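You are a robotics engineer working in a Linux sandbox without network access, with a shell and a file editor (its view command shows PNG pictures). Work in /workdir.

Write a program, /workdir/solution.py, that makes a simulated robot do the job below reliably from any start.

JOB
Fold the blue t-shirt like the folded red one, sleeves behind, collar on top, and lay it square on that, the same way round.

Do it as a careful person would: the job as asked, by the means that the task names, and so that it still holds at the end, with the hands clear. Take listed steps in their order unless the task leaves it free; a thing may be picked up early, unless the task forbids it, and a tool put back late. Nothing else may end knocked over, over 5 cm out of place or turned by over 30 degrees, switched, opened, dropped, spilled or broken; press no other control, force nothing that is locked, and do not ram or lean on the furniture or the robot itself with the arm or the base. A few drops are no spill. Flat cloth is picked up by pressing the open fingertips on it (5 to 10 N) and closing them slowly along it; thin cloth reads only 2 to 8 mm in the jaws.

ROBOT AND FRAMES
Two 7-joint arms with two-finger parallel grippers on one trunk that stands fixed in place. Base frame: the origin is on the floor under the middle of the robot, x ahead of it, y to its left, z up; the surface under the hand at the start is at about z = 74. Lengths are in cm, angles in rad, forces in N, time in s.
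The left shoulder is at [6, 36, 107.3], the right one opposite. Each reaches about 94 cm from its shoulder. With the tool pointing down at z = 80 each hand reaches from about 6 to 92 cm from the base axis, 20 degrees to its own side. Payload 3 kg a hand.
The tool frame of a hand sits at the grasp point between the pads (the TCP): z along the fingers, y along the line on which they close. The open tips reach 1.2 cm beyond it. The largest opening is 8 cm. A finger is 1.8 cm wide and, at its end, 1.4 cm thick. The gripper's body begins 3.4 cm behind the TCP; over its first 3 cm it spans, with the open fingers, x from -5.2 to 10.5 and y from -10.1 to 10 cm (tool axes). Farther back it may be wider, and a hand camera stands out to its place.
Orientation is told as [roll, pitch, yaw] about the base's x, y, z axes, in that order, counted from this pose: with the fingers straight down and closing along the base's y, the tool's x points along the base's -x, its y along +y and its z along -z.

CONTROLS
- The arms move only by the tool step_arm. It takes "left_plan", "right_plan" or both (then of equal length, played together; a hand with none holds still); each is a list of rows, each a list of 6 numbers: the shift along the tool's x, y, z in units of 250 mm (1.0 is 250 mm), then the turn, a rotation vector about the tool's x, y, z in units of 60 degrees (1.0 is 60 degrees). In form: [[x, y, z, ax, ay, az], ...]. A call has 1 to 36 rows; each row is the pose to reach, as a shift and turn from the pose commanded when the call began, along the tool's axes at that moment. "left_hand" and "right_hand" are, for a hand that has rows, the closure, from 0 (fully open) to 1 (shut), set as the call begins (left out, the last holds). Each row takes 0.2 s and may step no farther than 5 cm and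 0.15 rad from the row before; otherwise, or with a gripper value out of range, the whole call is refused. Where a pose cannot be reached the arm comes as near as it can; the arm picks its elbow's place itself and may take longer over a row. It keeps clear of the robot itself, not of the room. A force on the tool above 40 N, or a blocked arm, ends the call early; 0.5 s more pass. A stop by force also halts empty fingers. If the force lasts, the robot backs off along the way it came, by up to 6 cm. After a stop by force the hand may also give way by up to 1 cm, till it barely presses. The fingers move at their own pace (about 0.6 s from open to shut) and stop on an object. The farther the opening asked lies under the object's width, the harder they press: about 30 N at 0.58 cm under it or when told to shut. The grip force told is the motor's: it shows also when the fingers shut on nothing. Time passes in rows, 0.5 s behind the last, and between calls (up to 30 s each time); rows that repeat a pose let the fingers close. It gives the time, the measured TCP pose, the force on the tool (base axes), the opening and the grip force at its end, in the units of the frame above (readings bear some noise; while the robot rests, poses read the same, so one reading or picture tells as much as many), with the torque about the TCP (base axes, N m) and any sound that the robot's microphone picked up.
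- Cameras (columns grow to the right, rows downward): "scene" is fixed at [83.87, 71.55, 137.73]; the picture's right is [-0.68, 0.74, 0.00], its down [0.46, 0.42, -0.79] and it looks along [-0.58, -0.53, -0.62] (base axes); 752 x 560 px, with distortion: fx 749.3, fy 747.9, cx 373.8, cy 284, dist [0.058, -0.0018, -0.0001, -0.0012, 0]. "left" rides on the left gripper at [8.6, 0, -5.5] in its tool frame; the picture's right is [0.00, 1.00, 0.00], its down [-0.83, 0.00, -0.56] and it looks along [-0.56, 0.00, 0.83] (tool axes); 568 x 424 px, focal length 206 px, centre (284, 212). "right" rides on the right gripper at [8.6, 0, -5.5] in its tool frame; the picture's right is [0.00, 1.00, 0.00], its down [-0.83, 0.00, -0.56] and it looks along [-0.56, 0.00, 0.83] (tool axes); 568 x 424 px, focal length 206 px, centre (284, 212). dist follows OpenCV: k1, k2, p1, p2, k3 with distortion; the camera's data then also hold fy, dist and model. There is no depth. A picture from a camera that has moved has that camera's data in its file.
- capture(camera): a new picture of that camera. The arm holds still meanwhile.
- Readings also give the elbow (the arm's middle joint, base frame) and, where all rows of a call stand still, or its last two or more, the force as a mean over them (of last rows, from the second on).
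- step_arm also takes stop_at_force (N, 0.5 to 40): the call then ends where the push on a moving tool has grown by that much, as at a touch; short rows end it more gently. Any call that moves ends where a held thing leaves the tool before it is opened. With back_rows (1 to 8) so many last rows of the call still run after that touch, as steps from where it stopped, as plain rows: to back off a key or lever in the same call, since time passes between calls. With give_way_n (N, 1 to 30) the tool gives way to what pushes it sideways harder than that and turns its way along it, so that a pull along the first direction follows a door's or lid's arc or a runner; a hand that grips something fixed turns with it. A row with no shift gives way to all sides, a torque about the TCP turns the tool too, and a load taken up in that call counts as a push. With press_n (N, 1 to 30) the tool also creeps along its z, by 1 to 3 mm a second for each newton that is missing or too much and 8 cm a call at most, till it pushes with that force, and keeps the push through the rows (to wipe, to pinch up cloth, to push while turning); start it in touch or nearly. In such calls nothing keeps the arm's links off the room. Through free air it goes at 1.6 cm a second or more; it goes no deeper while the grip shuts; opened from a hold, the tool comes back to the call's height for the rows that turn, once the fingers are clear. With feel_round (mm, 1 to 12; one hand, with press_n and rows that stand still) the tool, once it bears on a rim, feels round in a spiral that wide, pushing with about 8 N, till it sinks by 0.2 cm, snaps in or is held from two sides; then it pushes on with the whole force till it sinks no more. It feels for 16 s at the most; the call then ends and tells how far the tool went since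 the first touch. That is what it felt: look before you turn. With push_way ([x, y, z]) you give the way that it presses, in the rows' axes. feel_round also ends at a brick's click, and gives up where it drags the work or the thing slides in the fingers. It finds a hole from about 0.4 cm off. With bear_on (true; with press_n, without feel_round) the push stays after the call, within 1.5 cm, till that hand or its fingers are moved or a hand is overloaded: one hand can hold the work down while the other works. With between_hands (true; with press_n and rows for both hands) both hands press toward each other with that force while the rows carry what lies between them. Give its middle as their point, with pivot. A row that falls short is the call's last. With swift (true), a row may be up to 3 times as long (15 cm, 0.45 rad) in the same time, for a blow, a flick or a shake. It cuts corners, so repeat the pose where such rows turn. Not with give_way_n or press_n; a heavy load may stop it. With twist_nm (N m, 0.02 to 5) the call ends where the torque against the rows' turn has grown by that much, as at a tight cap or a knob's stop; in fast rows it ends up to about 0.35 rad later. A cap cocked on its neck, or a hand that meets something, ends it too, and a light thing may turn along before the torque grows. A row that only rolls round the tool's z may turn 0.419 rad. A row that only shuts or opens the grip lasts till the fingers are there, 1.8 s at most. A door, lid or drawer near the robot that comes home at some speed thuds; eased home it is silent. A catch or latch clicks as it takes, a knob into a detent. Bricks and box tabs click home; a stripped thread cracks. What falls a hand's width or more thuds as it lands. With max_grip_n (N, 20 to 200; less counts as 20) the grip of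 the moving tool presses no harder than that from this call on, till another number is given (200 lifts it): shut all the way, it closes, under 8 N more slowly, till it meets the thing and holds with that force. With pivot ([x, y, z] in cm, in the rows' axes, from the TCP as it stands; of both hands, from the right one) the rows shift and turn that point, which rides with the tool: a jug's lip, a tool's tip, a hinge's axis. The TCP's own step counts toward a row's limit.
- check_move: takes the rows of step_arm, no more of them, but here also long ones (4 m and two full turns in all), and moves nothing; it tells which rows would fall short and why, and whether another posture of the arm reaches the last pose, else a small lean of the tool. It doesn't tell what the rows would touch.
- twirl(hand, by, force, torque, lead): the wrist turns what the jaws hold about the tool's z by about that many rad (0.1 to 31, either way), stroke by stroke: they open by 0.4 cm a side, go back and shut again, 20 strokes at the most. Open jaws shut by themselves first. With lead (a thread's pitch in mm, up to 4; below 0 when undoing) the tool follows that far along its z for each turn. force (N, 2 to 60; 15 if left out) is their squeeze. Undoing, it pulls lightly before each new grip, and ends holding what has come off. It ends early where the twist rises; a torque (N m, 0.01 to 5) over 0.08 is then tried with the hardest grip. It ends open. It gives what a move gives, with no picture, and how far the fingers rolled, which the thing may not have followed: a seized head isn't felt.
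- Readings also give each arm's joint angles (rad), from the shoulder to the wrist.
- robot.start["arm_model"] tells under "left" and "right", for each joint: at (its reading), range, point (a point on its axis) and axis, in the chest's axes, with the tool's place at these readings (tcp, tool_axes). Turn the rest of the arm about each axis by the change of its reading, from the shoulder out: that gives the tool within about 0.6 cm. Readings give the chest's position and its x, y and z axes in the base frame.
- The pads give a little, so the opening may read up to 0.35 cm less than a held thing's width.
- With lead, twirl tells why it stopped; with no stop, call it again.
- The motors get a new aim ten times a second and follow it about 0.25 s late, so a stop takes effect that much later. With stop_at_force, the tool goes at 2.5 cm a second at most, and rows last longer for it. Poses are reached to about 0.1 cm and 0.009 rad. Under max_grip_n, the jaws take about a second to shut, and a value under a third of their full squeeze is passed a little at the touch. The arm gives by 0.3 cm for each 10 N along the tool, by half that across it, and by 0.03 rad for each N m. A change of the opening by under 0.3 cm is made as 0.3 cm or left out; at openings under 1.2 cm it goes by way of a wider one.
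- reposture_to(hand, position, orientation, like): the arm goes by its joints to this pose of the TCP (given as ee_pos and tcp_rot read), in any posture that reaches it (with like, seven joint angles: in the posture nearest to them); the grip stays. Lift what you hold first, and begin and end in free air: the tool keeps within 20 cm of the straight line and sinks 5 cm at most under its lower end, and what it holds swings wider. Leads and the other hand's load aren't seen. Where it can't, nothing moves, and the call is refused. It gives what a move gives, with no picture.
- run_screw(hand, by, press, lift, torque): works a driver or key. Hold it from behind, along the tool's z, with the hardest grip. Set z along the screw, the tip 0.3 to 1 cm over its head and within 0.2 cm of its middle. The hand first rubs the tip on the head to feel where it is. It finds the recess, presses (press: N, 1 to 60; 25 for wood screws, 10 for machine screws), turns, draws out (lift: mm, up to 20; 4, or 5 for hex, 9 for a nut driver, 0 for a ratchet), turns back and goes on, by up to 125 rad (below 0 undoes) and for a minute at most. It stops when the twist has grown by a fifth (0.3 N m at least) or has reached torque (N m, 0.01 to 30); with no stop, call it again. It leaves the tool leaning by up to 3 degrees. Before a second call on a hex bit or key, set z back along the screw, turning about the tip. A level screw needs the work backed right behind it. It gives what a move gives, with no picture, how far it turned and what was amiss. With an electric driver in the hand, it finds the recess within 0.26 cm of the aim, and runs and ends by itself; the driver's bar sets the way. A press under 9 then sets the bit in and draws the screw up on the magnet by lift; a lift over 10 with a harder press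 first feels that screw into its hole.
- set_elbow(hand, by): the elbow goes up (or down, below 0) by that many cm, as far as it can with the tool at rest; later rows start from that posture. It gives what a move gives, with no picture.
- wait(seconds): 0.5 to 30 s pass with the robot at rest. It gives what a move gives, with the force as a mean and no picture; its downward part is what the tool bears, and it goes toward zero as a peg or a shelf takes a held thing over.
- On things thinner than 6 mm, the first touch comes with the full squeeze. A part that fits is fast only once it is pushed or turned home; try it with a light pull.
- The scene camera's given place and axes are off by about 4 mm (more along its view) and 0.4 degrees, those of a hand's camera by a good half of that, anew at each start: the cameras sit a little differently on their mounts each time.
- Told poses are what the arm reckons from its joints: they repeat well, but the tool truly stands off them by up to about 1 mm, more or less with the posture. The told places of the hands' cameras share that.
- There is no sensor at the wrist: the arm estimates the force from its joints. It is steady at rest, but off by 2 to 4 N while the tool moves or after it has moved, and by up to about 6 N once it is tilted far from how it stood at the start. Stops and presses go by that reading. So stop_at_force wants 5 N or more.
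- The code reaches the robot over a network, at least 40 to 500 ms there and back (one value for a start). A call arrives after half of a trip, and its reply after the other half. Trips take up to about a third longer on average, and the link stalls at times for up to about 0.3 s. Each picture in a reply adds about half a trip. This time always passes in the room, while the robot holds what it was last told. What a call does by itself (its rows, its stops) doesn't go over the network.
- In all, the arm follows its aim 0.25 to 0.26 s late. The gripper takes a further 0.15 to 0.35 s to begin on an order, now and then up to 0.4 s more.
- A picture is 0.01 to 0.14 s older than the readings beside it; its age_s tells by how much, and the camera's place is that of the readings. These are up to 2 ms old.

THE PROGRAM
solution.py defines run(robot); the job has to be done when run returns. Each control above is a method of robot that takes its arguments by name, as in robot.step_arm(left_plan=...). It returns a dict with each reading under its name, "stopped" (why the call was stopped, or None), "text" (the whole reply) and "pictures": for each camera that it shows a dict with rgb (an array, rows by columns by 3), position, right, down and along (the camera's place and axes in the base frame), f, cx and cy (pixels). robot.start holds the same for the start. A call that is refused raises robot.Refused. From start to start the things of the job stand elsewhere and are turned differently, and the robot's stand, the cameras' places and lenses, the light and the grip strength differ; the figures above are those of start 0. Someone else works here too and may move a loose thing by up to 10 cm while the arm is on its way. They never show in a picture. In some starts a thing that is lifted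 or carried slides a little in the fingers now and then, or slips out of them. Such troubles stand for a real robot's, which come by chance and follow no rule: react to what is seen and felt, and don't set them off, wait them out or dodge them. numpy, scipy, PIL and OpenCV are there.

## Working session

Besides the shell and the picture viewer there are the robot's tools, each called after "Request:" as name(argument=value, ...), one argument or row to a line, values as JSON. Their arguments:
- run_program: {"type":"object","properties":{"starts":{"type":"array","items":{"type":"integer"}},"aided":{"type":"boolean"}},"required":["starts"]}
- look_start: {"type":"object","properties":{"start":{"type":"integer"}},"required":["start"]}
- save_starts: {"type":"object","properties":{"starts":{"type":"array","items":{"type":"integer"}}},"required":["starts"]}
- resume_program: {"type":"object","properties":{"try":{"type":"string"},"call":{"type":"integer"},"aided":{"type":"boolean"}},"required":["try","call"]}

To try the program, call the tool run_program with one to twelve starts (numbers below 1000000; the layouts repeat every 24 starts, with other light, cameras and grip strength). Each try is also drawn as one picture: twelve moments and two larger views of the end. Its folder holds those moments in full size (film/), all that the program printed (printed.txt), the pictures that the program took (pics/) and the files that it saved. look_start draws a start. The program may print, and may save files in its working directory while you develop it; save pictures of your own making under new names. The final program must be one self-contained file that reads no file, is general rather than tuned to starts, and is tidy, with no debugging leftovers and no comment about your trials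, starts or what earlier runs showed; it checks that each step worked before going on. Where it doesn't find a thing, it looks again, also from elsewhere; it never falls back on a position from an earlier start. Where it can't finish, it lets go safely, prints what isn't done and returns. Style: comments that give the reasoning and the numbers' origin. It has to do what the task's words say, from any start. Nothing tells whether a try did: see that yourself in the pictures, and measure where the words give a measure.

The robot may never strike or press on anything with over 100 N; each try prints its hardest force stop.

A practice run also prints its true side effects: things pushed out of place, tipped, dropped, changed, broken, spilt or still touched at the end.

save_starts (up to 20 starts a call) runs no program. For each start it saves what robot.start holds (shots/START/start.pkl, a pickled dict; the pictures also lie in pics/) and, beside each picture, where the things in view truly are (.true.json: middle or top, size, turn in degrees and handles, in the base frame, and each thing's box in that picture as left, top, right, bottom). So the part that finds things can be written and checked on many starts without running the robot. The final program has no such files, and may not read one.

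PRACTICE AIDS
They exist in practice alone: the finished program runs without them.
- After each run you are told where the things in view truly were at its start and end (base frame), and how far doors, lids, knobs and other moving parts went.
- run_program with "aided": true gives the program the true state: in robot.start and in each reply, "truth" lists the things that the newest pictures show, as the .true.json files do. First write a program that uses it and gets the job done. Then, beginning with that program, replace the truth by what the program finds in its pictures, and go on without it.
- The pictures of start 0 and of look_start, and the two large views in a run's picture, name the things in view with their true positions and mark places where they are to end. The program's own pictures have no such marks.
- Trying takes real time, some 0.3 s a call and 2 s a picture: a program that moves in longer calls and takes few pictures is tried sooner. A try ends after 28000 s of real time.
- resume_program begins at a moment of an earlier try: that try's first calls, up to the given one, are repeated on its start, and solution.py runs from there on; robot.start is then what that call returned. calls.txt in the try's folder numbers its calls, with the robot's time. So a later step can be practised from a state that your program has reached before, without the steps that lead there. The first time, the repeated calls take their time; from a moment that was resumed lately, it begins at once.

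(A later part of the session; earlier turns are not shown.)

Request:
run_program(
  starts=[212,213,214,215,216,217,218,219,220,221,222,223],
)

```text
start 212: the program ran to its end; ended at 251 s after 128 calls; force stops 0; side effects: none; picture: runs/064_start212/film.png
truly, at the start (base frame, cm): blue t-shirt middle [67.3, 4.5, 76.8], its own corners (two of the hem, then the upper outer ends) [[62.7, 2.3, 74.2], [65.7, 7.7, 74.2], [62.3, 10.3, 75.0], [67.5, -2.4, 74.1]], the middle of its top edge [73.5, 5.4, 75.6], 20% lying open; folded red t-shirt middle [74.9, -25.9, 77.1], turned -94.0 degrees; folded cream t-shirt middle [75.9, -25.9, 75.0], turned -96.0 degrees
truly, at the end (base frame, cm): blue t-shirt middle [74.4, -25.7, 79.4], its own corners (two of the hem, then the upper outer ends) [[84.9, -19.2, 78.9], [81.4, -27.2, 78.9], [79.8, -24.5, 79.6], [79.1, -29.4, 80.3]], the middle of its top edge [85.6, -27.0, 78.3], 29% lying open; folded red t-shirt middle [74.9, -25.9, 77.1], turned -94.0 degrees
Done: the blue shirt lies folded on the red one.

start 213: the program ran to its end; ended at 285 s after 129 calls; force stops 0; side effects: none; picture: runs/064_start213/film.png
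truly, at the start (base frame, cm): blue t-shirt middle [64.7, 4.0, 76.8], its own corners (two of the hem, then the upper outer ends) [[60.4, 1.3, 74.2], [62.8, 7.0, 74.2], [59.1, 9.3, 75.0], [65.8, -2.8, 74.1]], the middle of its top edge [70.8, 5.6, 75.5], 20% lying open; folded red t-shirt middle [69.5, -20.2, 77.1], turned -110.0 degrees; folded cream t-shirt middle [70.4, -19.9, 75.0], turned -112.0 degrees
truly, at the end (base frame, cm): blue t-shirt middle [69.0, -19.5, 79.3], its own corners (two of the hem, then the upper outer ends) [[78.5, -19.2, 79.2], [76.7, -25.5, 79.0], [73.6, -20.2, 79.0], [71.6, -24.4, 79.9]], the middle of its top edge [80.1, -22.9, 78.3], 29% lying open; folded red t-shirt middle [69.5, -20.2, 77.1], turned -110.0 degrees; folded cream t-shirt middle [70.4, -19.9, 75.0], turned -112.0 degrees
Done: the blue shirt lies folded on the red one.

start 214: the program ran to its end; ended at 315 s after 128 calls; force stops 0; side effects: none; picture: runs/064_start214/film.png
truly, at the start (base frame, cm): blue t-shirt middle [61.9, -2.4, 76.8], its own corners (two of the hem, then the upper outer ends) [[57.4, -5.0, 74.2], [60.1, 0.6, 74.2], [56.5, 3.0, 75.0], [62.7, -9.3, 74.1]], the middle of its top edge [68.0, -1.1, 75.5], 20% lying open; folded red t-shirt middle [50.1, -32.8, 77.1], turned -89.0 degrees; folded cream t-shirt middle [51.1, -32.4, 75.0], turned -91.0 degrees
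truly, at the end (base frame, cm): blue t-shirt middle [49.4, -33.5, 79.2], its own corners (two of the hem, then the upper outer ends) [[58.8, -28.1, 78.9], [57.6, -35.0, 78.6], [56.0, -30.8, 78.7], [53.7, -36.4, 80.1]], the middle of its top edge [60.5, -32.9, 78.3], 29% lying open; folded red t-shirt middle [50.1, -32.8, 77.1], turned -89.0 degrees; folded cream t-shirt middle [51.1, -32.4, 75.0], turned -91.0 degrees
Done: the blue shirt lies folded on the red one.

start 215: the program ran to its end; ended at 1135 s after 479 calls; force stops 0; side effects: none; picture: runs/064_start215/film.png
truly, at the start (base frame, cm): blue t-shirt middle [72.4, 11.4, 76.8], its own corners (two of the hem, then the upper outer ends) [[67.6, 9.7, 74.2], [71.1, 14.7, 74.2], [67.9, 17.7, 75.0], [72.0, 4.6, 74.1]], the middle of its top edge [78.6, 11.7, 75.5], 20% lying open; folded red t-shirt middle [78.7, -26.4, 77.1], turned -87.0 degrees; folded cream t-shirt middle [79.8, -25.8, 75.0], turned -89.0 degrees
truly, at the end (base frame, cm): blue t-shirt middle [78.1, -26.4, 79.4], its own corners (two of the hem, then the upper outer ends) [[85.9, -24.7, 78.5], [86.6, -32.3, 78.6], [83.0, -28.5, 78.7], [83.4, -30.5, 80.0]], the middle of its top edge [90.0, -25.1, 78.5], 29% lying open
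The shirt has to be done again: its collar does not show in the middle
Done: the blue shirt lies folded on the red one.

start 216: the program ran to its end; ended at 284 s after 128 calls; force stops 0; side effects: none; picture: runs/064_start216/film.png
truly, at the start (base frame, cm): blue t-shirt middle [57.7, 33.6, 76.8], its own corners (two of the hem, then the upper outer ends) [[53.1, 31.4, 74.2], [56.1, 36.7, 74.2], [52.7, 39.4, 75.0], [57.9, 26.7, 74.1]], the middle of its top edge [63.9, 34.5, 75.5], 20% lying open; folded red t-shirt middle [63.0, -2.3, 77.1], turned -63.0 degrees; folded cream t-shirt middle [63.7, -1.9, 75.0], turned -65.0 degrees
truly, at the end (base frame, cm): blue t-shirt middle [61.9, -4.4, 79.3], its own corners (two of the hem, then the upper outer ends) [[69.2, 3.0, 79.2], [68.2, -4.0, 79.1], [67.2, -1.9, 79.0], [68.4, -3.7, 80.0]], the middle of its top edge [72.4, 1.2, 78.2], 30% lying open; small power bank middle [38.8, -48.0, 75.1], turned -85.0 degrees; ink cartridge box middle [52.8, -47.0, 76.4], turned -6.0 degrees; travel mouse middle [46.8, -58.5, 75.6], turned -98.0 degrees; webcam box middle [59.8, -57.5, 76.5], turned -84.0 degrees
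Done: the blue shirt lies folded on the red one.

start 217: the program ran to its end; ended at 299 s after 142 calls; force stops 0; side effects: none; picture: runs/064_start217/film.png
truly, at the start (base frame, cm): blue t-shirt middle [60.5, 14.6, 76.8], its own corners (two of the hem, then the upper outer ends) [[57.2, 10.6, 74.2], [57.8, 16.8, 74.2], [53.6, 17.8, 75.0], [63.6, 8.4, 74.1]], the middle of its top edge [65.8, 17.9, 75.5], 20% lying open; folded red t-shirt middle [63.4, -27.6, 77.1], turned -103.0 degrees; folded cream t-shirt middle [64.3, -27.7, 75.0], turned -105.0 degrees
truly, at the end (base frame, cm): blue t-shirt middle [63.1, -27.7, 79.4], its own corners (two of the hem, then the upper outer ends) [[73.1, -25.9, 79.0], [71.0, -33.0, 78.9], [68.7, -30.8, 79.7], [68.5, -31.5, 80.5]], the middle of its top edge [73.6, -30.8, 78.3], 28% lying open; folded red t-shirt middle [63.3, -27.6, 77.1], turned -103.0 degrees; folded cream t-shirt middle [64.3, -27.7, 75.0], turned -105.0 degrees; ink cartridge box middle [52.8, -67.0, 76.4], turned -6.0 degrees; small power bank middle [38.8, -68.0, 75.1], turned -85.0 degrees
Done: the blue shirt lies folded on the red one.

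start 218: the program ran to its end; ended at 296 s after 128 calls; force stops 0; side effects: none; picture: runs/064_start218/film.png
truly, at the start (base frame, cm): blue t-shirt middle [61.5, 13.4, 76.8], its own corners (two of the hem, then the upper outer ends) [[56.7, 11.5, 74.2], [60.1, 16.6, 74.2], [56.8, 19.5, 75.0], [61.3, 6.5, 74.1]], the middle of its top edge [67.7, 13.9, 75.5], 20% lying open; folded red t-shirt middle [65.1, -17.5, 77.1], turned -119.0 degrees; folded cream t-shirt middle [66.0, -17.2, 75.0], turned -122.0 degrees
truly, at the end (base frame, cm): blue t-shirt middle [64.6, -17.2, 79.3], its own corners (two of the hem, then the upper outer ends) [[71.7, -17.8, 78.6], [68.2, -21.7, 79.1], [71.2, -18.3, 79.4], [69.7, -22.5, 79.6]], the middle of its top edge [75.1, -23.6, 78.2], 31% lying open; folded red t-shirt middle [65.1, -17.5, 77.1], turned -119.0 degrees; folded cream t-shirt middle [66.0, -17.2, 75.0], turned -122.0 degrees; ink cartridge box middle [52.8, -67.0, 76.4], turned -6.0 degrees; small power bank middle [38.8, -68.0, 75.1], turned -85.0 degrees
Done: the blue shirt lies folded on the red one.

start 219: the program ran to its end; ended at 318 s after 128 calls; force stops 0; side effects: none; picture: runs/064_start219/film.png
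truly, at the start (base frame, cm): blue t-shirt middle [63.0, 0.8, 76.8], its own corners (two of the hem, then the upper outer ends) [[60.0, -3.5, 74.2], [60.0, 2.7, 74.2], [55.8, 3.4, 75.0], [66.5, -5.1, 74.1]], the middle of its top edge [67.9, 4.5, 75.5], 21% lying open; folded red t-shirt middle [58.6, -35.3, 77.1], turned -109.0 degrees; folded cream t-shirt middle [59.5, -35.1, 75.0], turned -112.0 degrees
truly, at the end (base frame, cm): blue t-shirt middle [58.3, -34.8, 79.4], its own corners (two of the hem, then the upper outer ends) [[68.9, -33.2, 79.1], [62.3, -40.9, 79.0], [63.4, -34.6, 79.3], [62.2, -38.9, 79.8]], the middle of its top edge [69.3, -37.9, 78.3], 28% lying open; folded red t-shirt middle [58.6, -35.3, 77.1], turned -109.0 degrees; folded cream t-shirt middle [59.5, -35.1, 75.0], turned -112.0 degrees
Done: the blue shirt lies folded on the red one.

start 220: the program ran to its end; ended at 307 s after 142 calls; force stops 0; side effects: none; picture: runs/064_start220/film.png
truly, at the start (base frame, cm): blue t-shirt middle [68.9, -3.3, 76.8], its own corners (two of the hem, then the upper outer ends) [[64.5, -6.0, 74.2], [67.0, -0.4, 74.2], [63.4, 2.0, 75.0], [69.8, -10.1, 74.1]], the middle of its top edge [75.0, -1.9, 75.5], 21% lying open; folded red t-shirt middle [60.8, -30.1, 77.1], turned -68.0 degrees; folded cream t-shirt middle [61.6, -29.3, 75.0], turned -71.0 degrees
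truly, at the end (base frame, cm): blue t-shirt middle [60.5, -30.2, 79.4], its own corners (two of the hem, then the upper outer ends) [[66.3, -23.1, 79.1], [67.9, -27.4, 79.4], [65.6, -26.1, 79.2], [67.2, -30.8, 80.4]], the middle of its top edge [71.1, -26.8, 78.3], 27% lying open; folded red t-shirt middle [60.8, -30.1, 77.1], turned -68.0 degrees; folded cream t-shirt middle [61.6, -29.3, 75.0], turned -71.0 degrees
Done: the blue shirt lies folded on the red one.

start 221: the program ran to its end; ended at 353 s after 155 calls; force stops 0; side effects: none; picture: runs/064_start221/film.png
truly, at the start (base frame, cm): blue t-shirt middle [69.5, 9.6, 76.8], its own corners (two of the hem, then the upper outer ends) [[65.8, 6.0, 74.2], [67.0, 12.0, 74.2], [62.9, 13.5, 75.0], [72.0, 3.2, 74.1]], the middle of its top edge [75.0, 12.5, 75.5], 20% lying open; folded red t-shirt middle [73.7, -31.2, 77.1], turned -88.0 degrees; folded cream t-shirt middle [74.8, -30.7, 75.0], turned -90.0 degrees
truly, at the end (base frame, cm): blue t-shirt middle [72.9, -31.2, 79.3], its own corners (two of the hem, then the upper outer ends) [[80.1, -21.2, 78.6], [80.5, -34.4, 78.6], [78.2, -28.7, 78.7], [78.3, -34.6, 80.1]], the middle of its top edge [84.9, -29.9, 78.4], 30% lying open; folded red t-shirt middle [73.7, -31.2, 77.1], turned -88.0 degrees
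Done: the blue shirt lies folded on the red one.

start 222: the program ran to its end; ended at 382 s after 172 calls; force stops 0; side effects: none; picture: runs/064_start222/film.png
truly, at the start (base frame, cm): blue t-shirt middle [60.2, 5.6, 76.8], its own corners (two of the hem, then the upper outer ends) [[56.9, 1.7, 74.2], [57.5, 7.8, 74.2], [53.3, 8.9, 75.0], [63.2, -0.6, 74.1]], the middle of its top edge [65.5, 8.9, 75.5], 20% lying open; folded red t-shirt middle [59.9, -25.6, 77.1], turned -91.0 degrees; folded cream t-shirt middle [60.9, -25.4, 75.0], turned -94.0 degrees
truly, at the end (base frame, cm): blue t-shirt middle [59.6, -25.1, 79.4], its own corners (two of the hem, then the upper outer ends) [[69.0, -19.9, 78.8], [68.4, -29.8, 78.6], [62.9, -24.8, 78.9], [63.9, -23.6, 79.4]], the middle of its top edge [70.9, -25.2, 78.3], 28% lying open; folded red t-shirt middle [59.9, -25.6, 77.1], turned -91.0 degrees; folded cream t-shirt middle [60.9, -25.4, 75.0], turned -94.0 degrees
Done: the blue shirt lies folded on the red one.

start 223: the program ran to its end; ended at 260 s after 129 calls; force stops 0; side effects: none; picture: runs/064_start223/film.png
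truly, at the start (base frame, cm): blue t-shirt middle [66.7, -0.3, 76.8], its own corners (two of the hem, then the upper outer ends) [[62.9, -3.8, 74.2], [64.2, 2.2, 74.2], [60.2, 3.7, 75.0], [69.0, -6.8, 74.1]], the middle of its top edge [72.3, 2.4, 75.5], 20% lying open; folded red t-shirt middle [65.9, -38.1, 77.1], turned -88.0 degrees; folded cream t-shirt middle [66.9, -37.6, 75.0], turned -90.0 degrees
truly, at the end (base frame, cm): blue t-shirt middle [65.5, -38.6, 79.3], its own corners (two of the hem, then the upper outer ends) [[73.8, -34.5, 79.0], [72.4, -43.6, 78.5], [70.8, -37.4, 78.6], [71.5, -41.3, 79.2]], the middle of its top edge [78.1, -38.5, 77.5], 30% lying open; folded red t-shirt middle [65.9, -38.1, 77.1], turned -88.0 degrees; folded cream t-shirt middle [66.9, -37.6, 75.0], turned -90.0 degrees
Done: the blue shirt lies folded on the red one.
```

```bash
cd /workdir && cmp solution.py /tmp/final_v2.py && echo same && python3 dev/judge.py 064
```

```text
same
212 size 19.5 x 23.4 edges collar +0.4 fold +0.1 left +0.6 right +0.0 turn 0 fill 0.91 out 0.5
213 size 19.4 x 22.9 edges collar +0.1 fold -0.1 left +1.2 right -0.7 turn 4 fill 0.92 out 0.6
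214 size 20.2 x 22.6 edges collar -0.2 fold -0.1 left -0.7 right +2.0 turn 0 fill 0.88 out 0.5
215 size 19.0 x 23.1 edges collar +0.6 fold -0.4 left +0.4 right -0.3 turn 0 fill 0.91 out 0.5
   pile seen at [62.5 -4.1] 25
216 size 19.1 x 24.1 edges collar +0.7 fold +0.5 left +0.7 right -0.5 turn 0 fill 0.91 out 0.4
217 size 19.1 x 23.0 edges collar +0.5 fold -0.4 left -0.0 right +0.2 turn 0 fill 0.92 out 0.5
218 size 20.5 x 24.3 edges collar +0.8 fold +0.6 left +0.7 right +0.9 turn 0 fill 0.87 out 0.5
219 size 19.4 x 23.0 edges collar +0.5 fold -0.4 left +1.1 right -0.6 turn 3 fill 0.90 out 0.5
220 size 18.7 x 22.6 edges collar +0.2 fold -0.5 left -0.0 right -0.2 turn 0 fill 0.91 out 0.6
221 size 19.9 x 23.4 edges collar -0.0 fold +0.5 left +0.7 right +0.3 turn 2 fill 0.90 out 0.6
222 size 19.2 x 22.8 edges collar +0.4 fold -0.5 left +1.1 right -0.8 turn 2 fill 0.91 out 0.6
223 size 19.7 x 24.2 edges collar +1.0 fold +0.3 left -0.2 right +1.0 turn -3 fill 0.91 out 0.5
```

```bash
cd /workdir && cat runs/064_start215/printed.txt | head -80; ls runs/064_start215/pics | head -100; wc -l solution.py
```

```text
The shirt has to be done again: its collar does not show in the middle
Done: the blue shirt lies folded on the red one.
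000_left.json
000_left.png
000_right.json
000_right.png
000_scene.json
000_scene.png
005_left.json
005_left.png
009_right.json
009_right.png
013_left.json
013_left.png
015_left.json
015_left.png
027_right.json
027_right.png
029_right.json
029_right.png
048_left.json
048_left.png
050_left.json
050_left.png
063_right.json
063_right.png
065_right.json
065_right.png
082_left.json
082_left.png
100_left.json
100_left.png
120_left.json
120_left.png
122_left.json
122_left.png
133_right.json
133_right.png
135_right.json
135_right.png
150_left.json
150_left.png
166_left.json
166_left.png
182_left.json
182_left.png
199_left.json
199_left.png
215_left.json
215_left.png
217_left.json
217_left.png
229_left.json
229_left.png
231_left.json
231_left.png
244_left.json
244_left.png
247_right.json
247_right.png
262_right.json
262_right.png
264_right.json
264_right.png
266_right.json
266_right.png
276_right.json
276_right.png
279_left.json
279_left.png
281_left.json
281_left.png
291_right.json
291_right.png
293_right.json
293_right.png
307_left.json
307_left.png
309_left.json
309_left.png
319_right.json
319_right.png
321_right.json
321_right.png
335_left.json
335_left.png
351_left.json
351_left.png
366_left.json
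366_left.png
382_left.json
382_left.png
397_left.json
397_left.png
399_left.json
399_left.png
408_right.json
408_right.png
410_right.json
410_right.png
424_left.json
424_left.png
1159 solution.py
```

View /tmp/a.png

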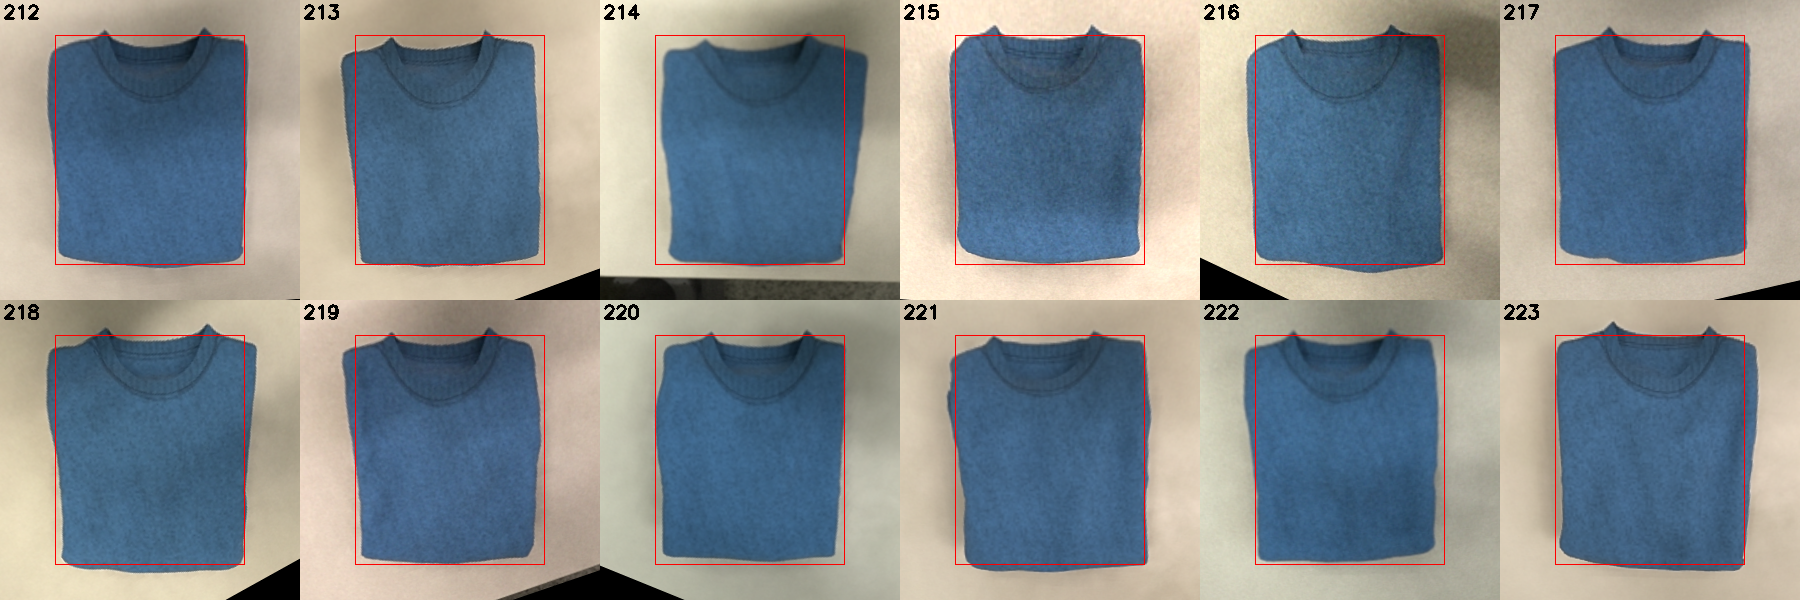

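```bash
cd /workdir && sed -n 1,420p solution.py
```

```text
"""Fold the blue t-shirt like the red one and lay it square on the pile.

1. Spread: lift the heap by the lobe that sticks out, take the end that hangs lowest with the
   other hand, and lay the shirt out between both hands until it lies flat and face up.
2. Fold: pinch it along each side, lift till side and sleeve hang, and lay it down on them.
3. Stack: pinch the strip across its middle, so that the lower half hangs behind the upper one,
   lay both on the pile with the collar on top, and pat them flat.

The shirt is looked at after every step, and a step that went wrong is done again.
Lengths are in cm and in the base frame, angles in rad unless they go through rad().
"""
from contextlib import suppress

import cv2
import numpy as np
from scipy.ndimage import binary_fill_holes
from scipy.spatial.transform import Rotation

rad, norm = np.radians, np.linalg.norm

# ---------------------------------------------------------------------------- plane geometry


def unit(v):
    return np.asarray(v, float) / max(norm(v), 1e-9)


def heading(v):
    return float(np.arctan2(v[1], v[0]))


def way(angle):
    return np.array([np.cos(angle), np.sin(angle)])


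def across(v):
    """The direction to the left of v."""
    return np.array([-v[1], v[0]])


def wrap(angle, near=0.0, period=2 * np.pi):
    return (angle - near + period / 2) % period - period / 2 + near


def turned(points, angle):
    c, s = np.cos(angle), np.sin(angle)
    return np.asarray(points) @ np.array([[c, s], [-s, c]])


# -------------------------------------------------------------------------------------- arms

HANDS = ("left", "right")
SIDE = {"left": 1.0, "right": -1.0}
OTHER = {"left": "right", "right": "left"}
# From the robot's data: shoulders, table height, link lengths (the hand's from flange to TCP),
# tool axes at zero angles, and in tool axes the hand camera's place and the gripper's outline:
# the corners of its body (wide along y, the camera's housing along x) and its padded tips.
SHOULDER = {"left": np.array([6.0, 36.0, 107.3]), "right": np.array([6.0, -36.0, 107.3])}
TABLE = 74.0
UPPER_ARM, FOREARM, HAND = 32.66, 39.28, 20.7
DOWN = np.diag([-1.0, 1.0, -1.0])
CAMERA = np.array([8.6, 0.0, -5.5])
BODY = np.array([[x, side * y, -3.4] for side in (1, -1)
                 for x, y in ((3, 10.1), (-3, 10.1), (3, 6), (-3, 6), (10.5, 2), (-5.2, 3))] + [[0, 0, 0.6]])


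class Setback(Exception):
    """A step did not work; the hands let go and the shirt is looked at anew."""


def pose(xy, z, yaw, lean=(0.0, 0.0)):
    """A hand's pose. lean is the way that the fingertips swing out, as long as their angle."""
    return np.array([xy[0], xy[1], z, yaw, lean[0], lean[1]], float)


def shifted(p, xy=(0.0, 0.0), z=0.0):
    return p + [xy[0], xy[1], z, 0, 0, 0]


def axes(p):
    """The tool's axes as columns."""
    return (Rotation.from_rotvec([p[5], -p[4], 0]) * Rotation.from_rotvec([0, 0, p[3]])).as_matrix() @ DOWN


def outward(hand, xy):
    return unit(np.asarray(xy[:2]) - SHOULDER[hand][:2])


def wrist(hand, p):
    """The wrist's centre seen from the shoulder: it lies 8.8 beside the flange (arm model)."""
    z = axes(p)[:, 2]
    flange = p[:3] - HAND * z - SHOULDER[hand]
    return flange - 8.8 * unit(flange - (flange @ z) * z)


def reaches(hand, p, margin=0.0):
    """The elbow's range lets the wrist come 71 from the shoulder; a little is kept in hand."""
    return norm(wrist(hand, p)) < 70.3 - margin


def within_reach(hand, p):
    """The pose, leaning outward (or, close by, inward) as far as it takes to reach it."""
    q, step = p.copy(), pose((0, 0), 0, 0, rad(1) * outward(hand, p))
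    while not reaches(hand, q) and norm(wrist(hand, q + step)) < norm(wrist(hand, q)) - 0.02:
        q += step
    # The elbow's limit is at 23.5. Under 31 a raised arm swings its elbow aside, the left one into the wall.
    nearest = np.interp(p[2], [TABLE + 3, TABLE + 10], [23.5, 31 if hand == "left" else 23.5])
    while norm(wrist(hand, q)) < nearest and norm(q[4:]) < rad(72):
        q -= step
    return q


def free_yaw(hand, xy, yaw):
    """The nearest yaw that the last joint allows: 164 degrees either way from 45 degrees inward."""
    middle = heading(outward(hand, xy)) - SIDE[hand] * rad(45)
    return float(np.clip(yaw, middle - rad(150), middle + rad(150)))


def elbow_up(hand, p):
    """Joint angles near the posture with the elbow on top, which stays clear of the table."""
    w = wrist(hand, p)
    upper, fore, span = UPPER_ARM, FOREARM, np.clip(norm(w), 22.0, 71.0)
    # 0.467 and 0.255 are the angles by which the elbow's offsets skew the two links.
    bend = np.pi + 0.467 - np.arccos((upper ** 2 + fore ** 2 - span ** 2) / (2 * upper * fore))
    dip = np.arccos(w[2] / norm(w)) - np.arccos((upper ** 2 + span ** 2 - fore ** 2) / (2 * upper * span)) - 0.255
    swing = heading(w)
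    return [float(q) for q in (-SIDE[hand] * swing, dip, 0.0, bend, 0.0,
                               np.pi - dip - bend - p[4:] @ way(swing), SIDE[hand] * (p[3] - swing))]


def arm_gap(poses):
    """How near the middle lines of the two arms come to each other, from the elbows to the TCPs."""
    lines = []
    for hand, p in poses.items():
        w, dip = wrist(hand, p), elbow_up(hand, p)[1] + 0.255
        elbow = UPPER_ARM * np.r_[np.sin(dip) * way(heading(w)), np.cos(dip)]
        joints = [SHOULDER[hand] + elbow, SHOULDER[hand] + w, p[:3] - HAND * axes(p)[:, 2], p[:3]]
        lines.append(np.vstack([np.linspace(a, b, 12) for a, b in zip(joints, joints[1:])]))
    return norm(lines[0][:, None] - lines[1], axis=2).min()


def camera_pose(hand, centre, distance, yaw):
    """The pose from which the hand's camera sees centre in the part that the fingers leave free.

    That part lies about 18 degrees ahead of the fingers' direction. Leaning back by as much
    looks straight down; the hand leans forward only as far as reach demands.
    """
    for lean in range(-18, 50, 2):
        p, slant = pose(centre, TABLE, yaw, rad(lean) * way(yaw)), rad(lean + 18)
        eye = np.r_[np.asarray(centre) - distance * np.sin(slant) * way(yaw), TABLE + distance * np.cos(slant)]
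        p[:3] = eye - axes(p) @ CAMERA
        if reaches(hand, p, 1.3):
            break
    return p


class Arms:
    """Moves the hands by poses in the base frame and keeps their bodies off what lies below."""

    def __init__(self, robot):
        self.robot, self.last = robot, robot.wait(seconds=0.5)
        self.ground = lambda points: np.full(len(points), TABLE)
        self.berth = {hand: SHOULDER[hand][:2] + (36, 0) for hand in HANDS}
        self.at = {hand: pose((0, 0), 0, 0) for hand in HANDS}
        self.read_poses(HANDS)

    def read_poses(self, hands):
        for hand in hands:
            turn = Rotation.from_euler("xyz", self.last[hand + "_tcp_rot"]).as_matrix()
            lean = np.arccos(np.clip(turn[2, 2], -1, 1)) * unit(-turn[:2, 2])
            upright = Rotation.from_rotvec([lean[1], -lean[0], 0]).as_matrix().T @ turn
            yaw = wrap(heading(upright[:, 0]), self.at[hand][3])
            self.at[hand] = np.array([*self.last[hand + "_ee_pos"], yaw, *lean])

    def holds(self, hand):
        """Cloth reads 2 mm or more in the shut jaws, nothing reads 0."""
        return 0.1 < self.last[hand + "_width"] < 2.5

    def headroom(self, p):
        """How far the gripper's lowest corner is above the table or the pile."""
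        body = p[:3] + BODY @ axes(p).T
        return (body[:, 2] - self.ground(body[:, :2])).min()

    def feasible(self, hand, p):
        """The pose, leant into reach and raised clear of what lies below."""
        p = within_reach(hand, p)
        return shifted(p, z=max(0.0, 0.6 - self.headroom(p)))

    def leg(self, hand, a, goal):
        """The way from pose a to the goal, as a function of the share gone."""
        if norm(goal[:3] - a[:3]) < 2.5:  # a short step, as in a pinch, keeps the height that is asked
            return lambda t: within_reach(hand, a + (goal - a) * t)
        b, off = self.feasible(hand, goal), a - self.feasible(hand, a)
        return lambda t: self.feasible(hand, a + (b - a) * t) + (1 - t) * off

    def rows(self, ways, speed):
        """Cuts the hands' ways into equally many rows of 0.2 s, within the limits of a row."""
        most_shift, most_turn = (14.9, 0.43) if speed > 24 else (4.95, 0.14)  # just under step_arm's limits
        rows = {hand: [self.at[hand]] for hand in ways}
        for goals in zip(*ways.values()):
            legs = {hand: self.leg(hand, rows[hand][-1], goal) for hand, goal in zip(ways, goals)}
            count = max(max(norm(step[:3]) / (0.2 * speed), 1.03 * norm(step[3:]) / most_turn)
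                        for step in (leg(1) - leg(0) for leg in legs.values()))
            count = max(1, int(np.ceil(count - 1e-6)))
            for n in range(count, count + 20):
                cut = {hand: [leg(t) for t in np.linspace(0, 1, n + 1)] for hand, leg in legs.items()}
                if all(Rotation.from_matrix(axes(p).T @ axes(q)).magnitude() < most_turn + 0.005
                       and norm(q[:3] - p[:3]) < most_shift
                       for poses in cut.values() for p, q in zip(poses, poses[1:])):
                    break
            for hand in ways:
                rows[hand] += cut[hand][1:]
        return {hand: r[1:] for hand, r in rows.items()}

    def go(self, *stations, speed=22.0, opening=None, rest=0, **options):
        """Goes through the stations, each a dict of poses by hand. True if a touch ended it.

        speed is in cm/s (above 24 the rows are swift); opening is set as the move begins.
        """
        hands = list(stations[0])
        rows = self.rows({hand: [station[hand] for station in stations] for hand in hands}, speed)
        rows = {hand: r + [r[-1]] * rest for hand, r in rows.items()}
        if speed > 24:
            options["swift"] = True
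        if opening is not None:
            options.update({hand + "_hand": 1.0 - opening / 8.0 for hand in hands})
        for first in range(0, len(rows[hands[0]]), 36):
            plans = {}
            for hand in hands:
                back, origin = axes(self.at[hand]).T, self.at[hand][:3]
                plans[hand + "_plan"] = [
                    [*map(float, back @ (p[:3] - origin) / 25.0),
                     *map(float, Rotation.from_matrix(back @ axes(p)).as_rotvec() / rad(60))]
                    for p in rows[hand][first:first + 36]]
            try:
                self.last = self.robot.step_arm(**plans, **options)
            except self.robot.Refused as refusal:
                raise Setback(f"a move was refused: {refusal}")
            for hand in hands:
                self.at[hand] = rows[hand][first:first + 36][-1].copy()
            miss = max(norm(self.at[hand][:3] - self.last[hand + "_ee_pos"]) for hand in hands)
            why, pressed = self.last["stopped"], "press_n" in options
            if why or pressed or miss > 1.0:
                self.read_poses(hands)
            if why and "as was asked" in why:
                return True
            if why or (miss > 2.0 and not pressed):
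                raise Setback(why or "an arm fell short")
        return False

    def repose(self, hand, p):
        """Goes by the joints, into the posture with the elbow on top. False if that is refused."""
        try:
            self.last = self.robot.reposture_to(
                hand=hand, position=p[:3].tolist(), like=elbow_up(hand, p),
                orientation=Rotation.from_matrix(axes(p) @ DOWN).as_euler("xyz").tolist())
        except self.robot.Refused:
            return False
        self.at[hand] = p
        if self.last["stopped"] or norm(p[:3] - self.last[hand + "_ee_pos"]) > 1.0:
            self.read_poses([hand])
            raise Setback(self.last["stopped"] or "an arm fell short")
        return True

    def fly(self, hand, p):
        """A move of an empty hand through free air."""
        p = self.feasible(hand, p)
        there = norm(p[:3] - self.at[hand][:3]) < 0.5 and norm(p[3:] - self.at[hand][3:]) < 0.02
        if not there and not self.repose(hand, p):
            self.go({hand: p})

    def now(self, hands, xy=(0.0, 0.0), z=0.0):
        """A station: the hands' present poses, shifted."""
        return {hand: shifted(self.at[hand], xy, z) for hand in hands}

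    def park(self, hand):
        """In front of its own shoulder, where it is out of the other hand's way and view."""
        self.fly(hand, pose(self.berth[hand], 106, 0))


# ------------------------------------------------------------------------------------ seeing

# Pictures are redrawn as a map of the table: 4 cells per cm, far side up, left side left.
CELLS = 4.0
MAP, X_FAR, Y_LEFT = (440, 720), 120.0, 100.0
FREE_ROWS = 0.62  # the fingers show in the rest of a hand's picture


def to_xy(cells):
    cells = np.asarray(cells, float)
    return np.stack([X_FAR - cells[..., 1] / CELLS, Y_LEFT - cells[..., 0] / CELLS], -1)


def to_cell(xy):
    xy = np.asarray(xy, float)
    return np.stack([Y_LEFT - xy[..., 1], X_FAR - xy[..., 0]], -1) * CELLS


GRID = to_xy(np.stack(np.meshgrid(np.arange(MAP[1]), np.arange(MAP[0])), -1))


def project(picture, points):
    d = points - picture["position"]
    depth = np.maximum(d @ picture["along"], 1e-3)
    x, y = d @ picture["right"] / depth, d @ picture["down"] / depth
    if "dist" in picture:
        k1, k2, p1, p2, k3 = picture["dist"]
        r2 = np.minimum(x * x + y * y, 4.0)
        g = 1 + k1 * r2 + k2 * r2 ** 2 + k3 * r2 ** 3
        x, y = x * g + 2 * p1 * x * y + p2 * (r2 + 2 * x * x), y * g + p1 * (r2 + 2 * y * y) + 2 * p2 * x * y
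    return np.stack([picture["f"] * x + picture["cx"], picture.get("fy", picture["f"]) * y + picture["cy"]], -1)


def plan_view(picture, z, grid=GRID):
    """The colours at the grid's points at height z, and which of them the picture shows."""
    pixels = np.clip(project(picture, np.dstack([grid, np.full(grid.shape[:2], z)])), -9, 9999).astype(np.float32)
    rows, columns = picture["rgb"].shape[:2]
    seen = (pixels >= 1).all(-1) & (pixels[..., 0] < columns - 2) & (pixels[..., 1] < FREE_ROWS * rows)
    return cv2.remap(np.asarray(picture["rgb"], np.float32), pixels, None, cv2.INTER_LINEAR), seen


def disc(radius):
    n = 2 * int(round(radius * CELLS)) + 1
    return cv2.getStructuringElement(cv2.MORPH_ELLIPSE, (n, n))


def opened(mask, radius):
    return cv2.morphologyEx(mask.astype(np.uint8), cv2.MORPH_OPEN, disc(radius)) > 0


def grown(mask, radius):
    return cv2.dilate(mask.astype(np.uint8), disc(radius)) > 0


def area(mask):
    return mask.sum() / CELLS ** 2


def distance_to(mask):
    return cv2.distanceTransform((~mask).astype(np.uint8), cv2.DIST_L2, 5) / CELLS


def largest(mask):
    n, labels, stats, _ = cv2.connectedComponentsWithStats(mask.astype(np.uint8))
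    return labels == 1 + np.argmax(stats[1:, 4]) if n > 1 else np.zeros(mask.shape, bool)


def blue_mask(picture, z):
    """Colours are told by ratios, which hold under any light but in the deepest creases."""
    rgb, seen = plan_view(picture, z)
    r, g, b = cv2.GaussianBlur(rgb, (0, 0), 0.8).transpose(2, 0, 1)
    return binary_fill_holes(largest(opened(((b - r) / (b + r + 10) > 0.13) & (b > g) & seen, 0.3)))


def red_mask(picture, z):
    """The factor leaves out wood and a table under warm light."""
    rgb, seen = plan_view(picture, z)
    r, g, b = cv2.GaussianBlur(rgb, (0, 0), 0.8).transpose(2, 0, 1)
    return largest(opened((r > 1.75 * g + 5) & (r > 1.75 * b + 5) & seen, 0.5))


def wholly_seen(mask, picture, z):
    return mask.any() and plan_view(picture, z)[1][grown(mask, 0.5)].all()


def table_bounds(picture):
    """x of the near edge and y of the wall on the left: the longest steps in the plan view."""
    rgb, seen = plan_view(picture, TABLE)
    xs, ys = GRID[:, 0, 0], GRID[0, :, 1]
    rgb = cv2.GaussianBlur(rgb, (0, 0), 1.0)
    light = np.where(seen, np.log(rgb.sum(2) + 10), np.nan)
    step = (light[:-4] - light[4:])[:, abs(ys - 15) < 20]  # the top is lighter than the floor
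    edge = xs[2:-2][np.argmax(np.median(np.nan_to_num(step), 1) * (np.isfinite(step).mean(1) > 0.9))]
    band = (xs > edge + 8) & (xs < edge + 35)
    colour, seen = np.log(rgb[band] + 5), seen[band]
    step = norm(colour[:, :-6] - colour[:, 6:], axis=2) * (seen[:, :-6] & seen[:, 6:])
    return edge, ys[3:-3][np.argmax(np.percentile(step, 35, axis=0) * (ys[3:-3] > 45))]


def lobes(mask):
    """Where parts stick out of a heap, the boldest first: (root, direction outward) for each.

    A disc of 3.5 cm radius fits into the heap's bulk but not into a sleeve or a corner.
    The heap's farthest end comes last, so that a round or a thin heap offers a place too.
    """
    off, middle = distance_to(opened(mask, 3.5)), GRID[mask].mean(0)
    end = GRID[mask][np.argmax(norm(GRID[mask] - middle, axis=1))]
    count, labels = cv2.connectedComponents((mask & (off > 0.3)).astype(np.uint8))
    found = [(0.0, end - 4 * unit(end - middle))]
    for label in range(1, count):
        part, root = GRID[labels == label], GRID[(labels == label) & (off < 0.75)]
        if len(root):
            found.append((len(part) * norm(part.mean(0) - middle) ** 2, root.mean(0)))
    return [(root, unit(root - middle)) for _, root in sorted(found, key=lambda lobe: -lobe[0])]


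def resample(corners, step):
    """Points at even steps round a polygon, and the edge that each lies on."""
    ring = np.vstack([corners, corners[:1]])
    run = np.r_[0, np.cumsum(norm(np.diff(ring, axis=0), axis=1))]
    at = np.arange(step / 2, run[-1], step)
    return np.stack([np.interp(at, run, ring[:, k]) for k in (0, 1)], -1), np.searchsorted(run, at) - 1


def normals(ring, span):
    t = np.roll(ring, -span, 0) - np.roll(ring, span, 0)
    turning = np.sign(cv2.contourArea(ring.astype(np.float32), True))
    return turning * np.stack([t[:, 1], -t[:, 0]], -1) / np.maximum(norm(t, axis=1), 1e-9)[:, None]


def outline(mask):
    rings, _ = cv2.findContours(mask.astype(np.uint8), cv2.RETR_EXTERNAL, cv2.CHAIN_APPROX_NONE)
    return resample(to_xy(max(rings, key=len)[:, 0]), 0.5)[0]


def find_hem(picture, mask, z):
    """The hem's corners and the way from it into the cloth, or None if it doesn't lie free.

    The hem is a straight stretch of the outline, about 30 long, that shows a dark seam 1 to 2
    inside it or ends in two right angles. Either will do: a blurred picture hides the seam.
```

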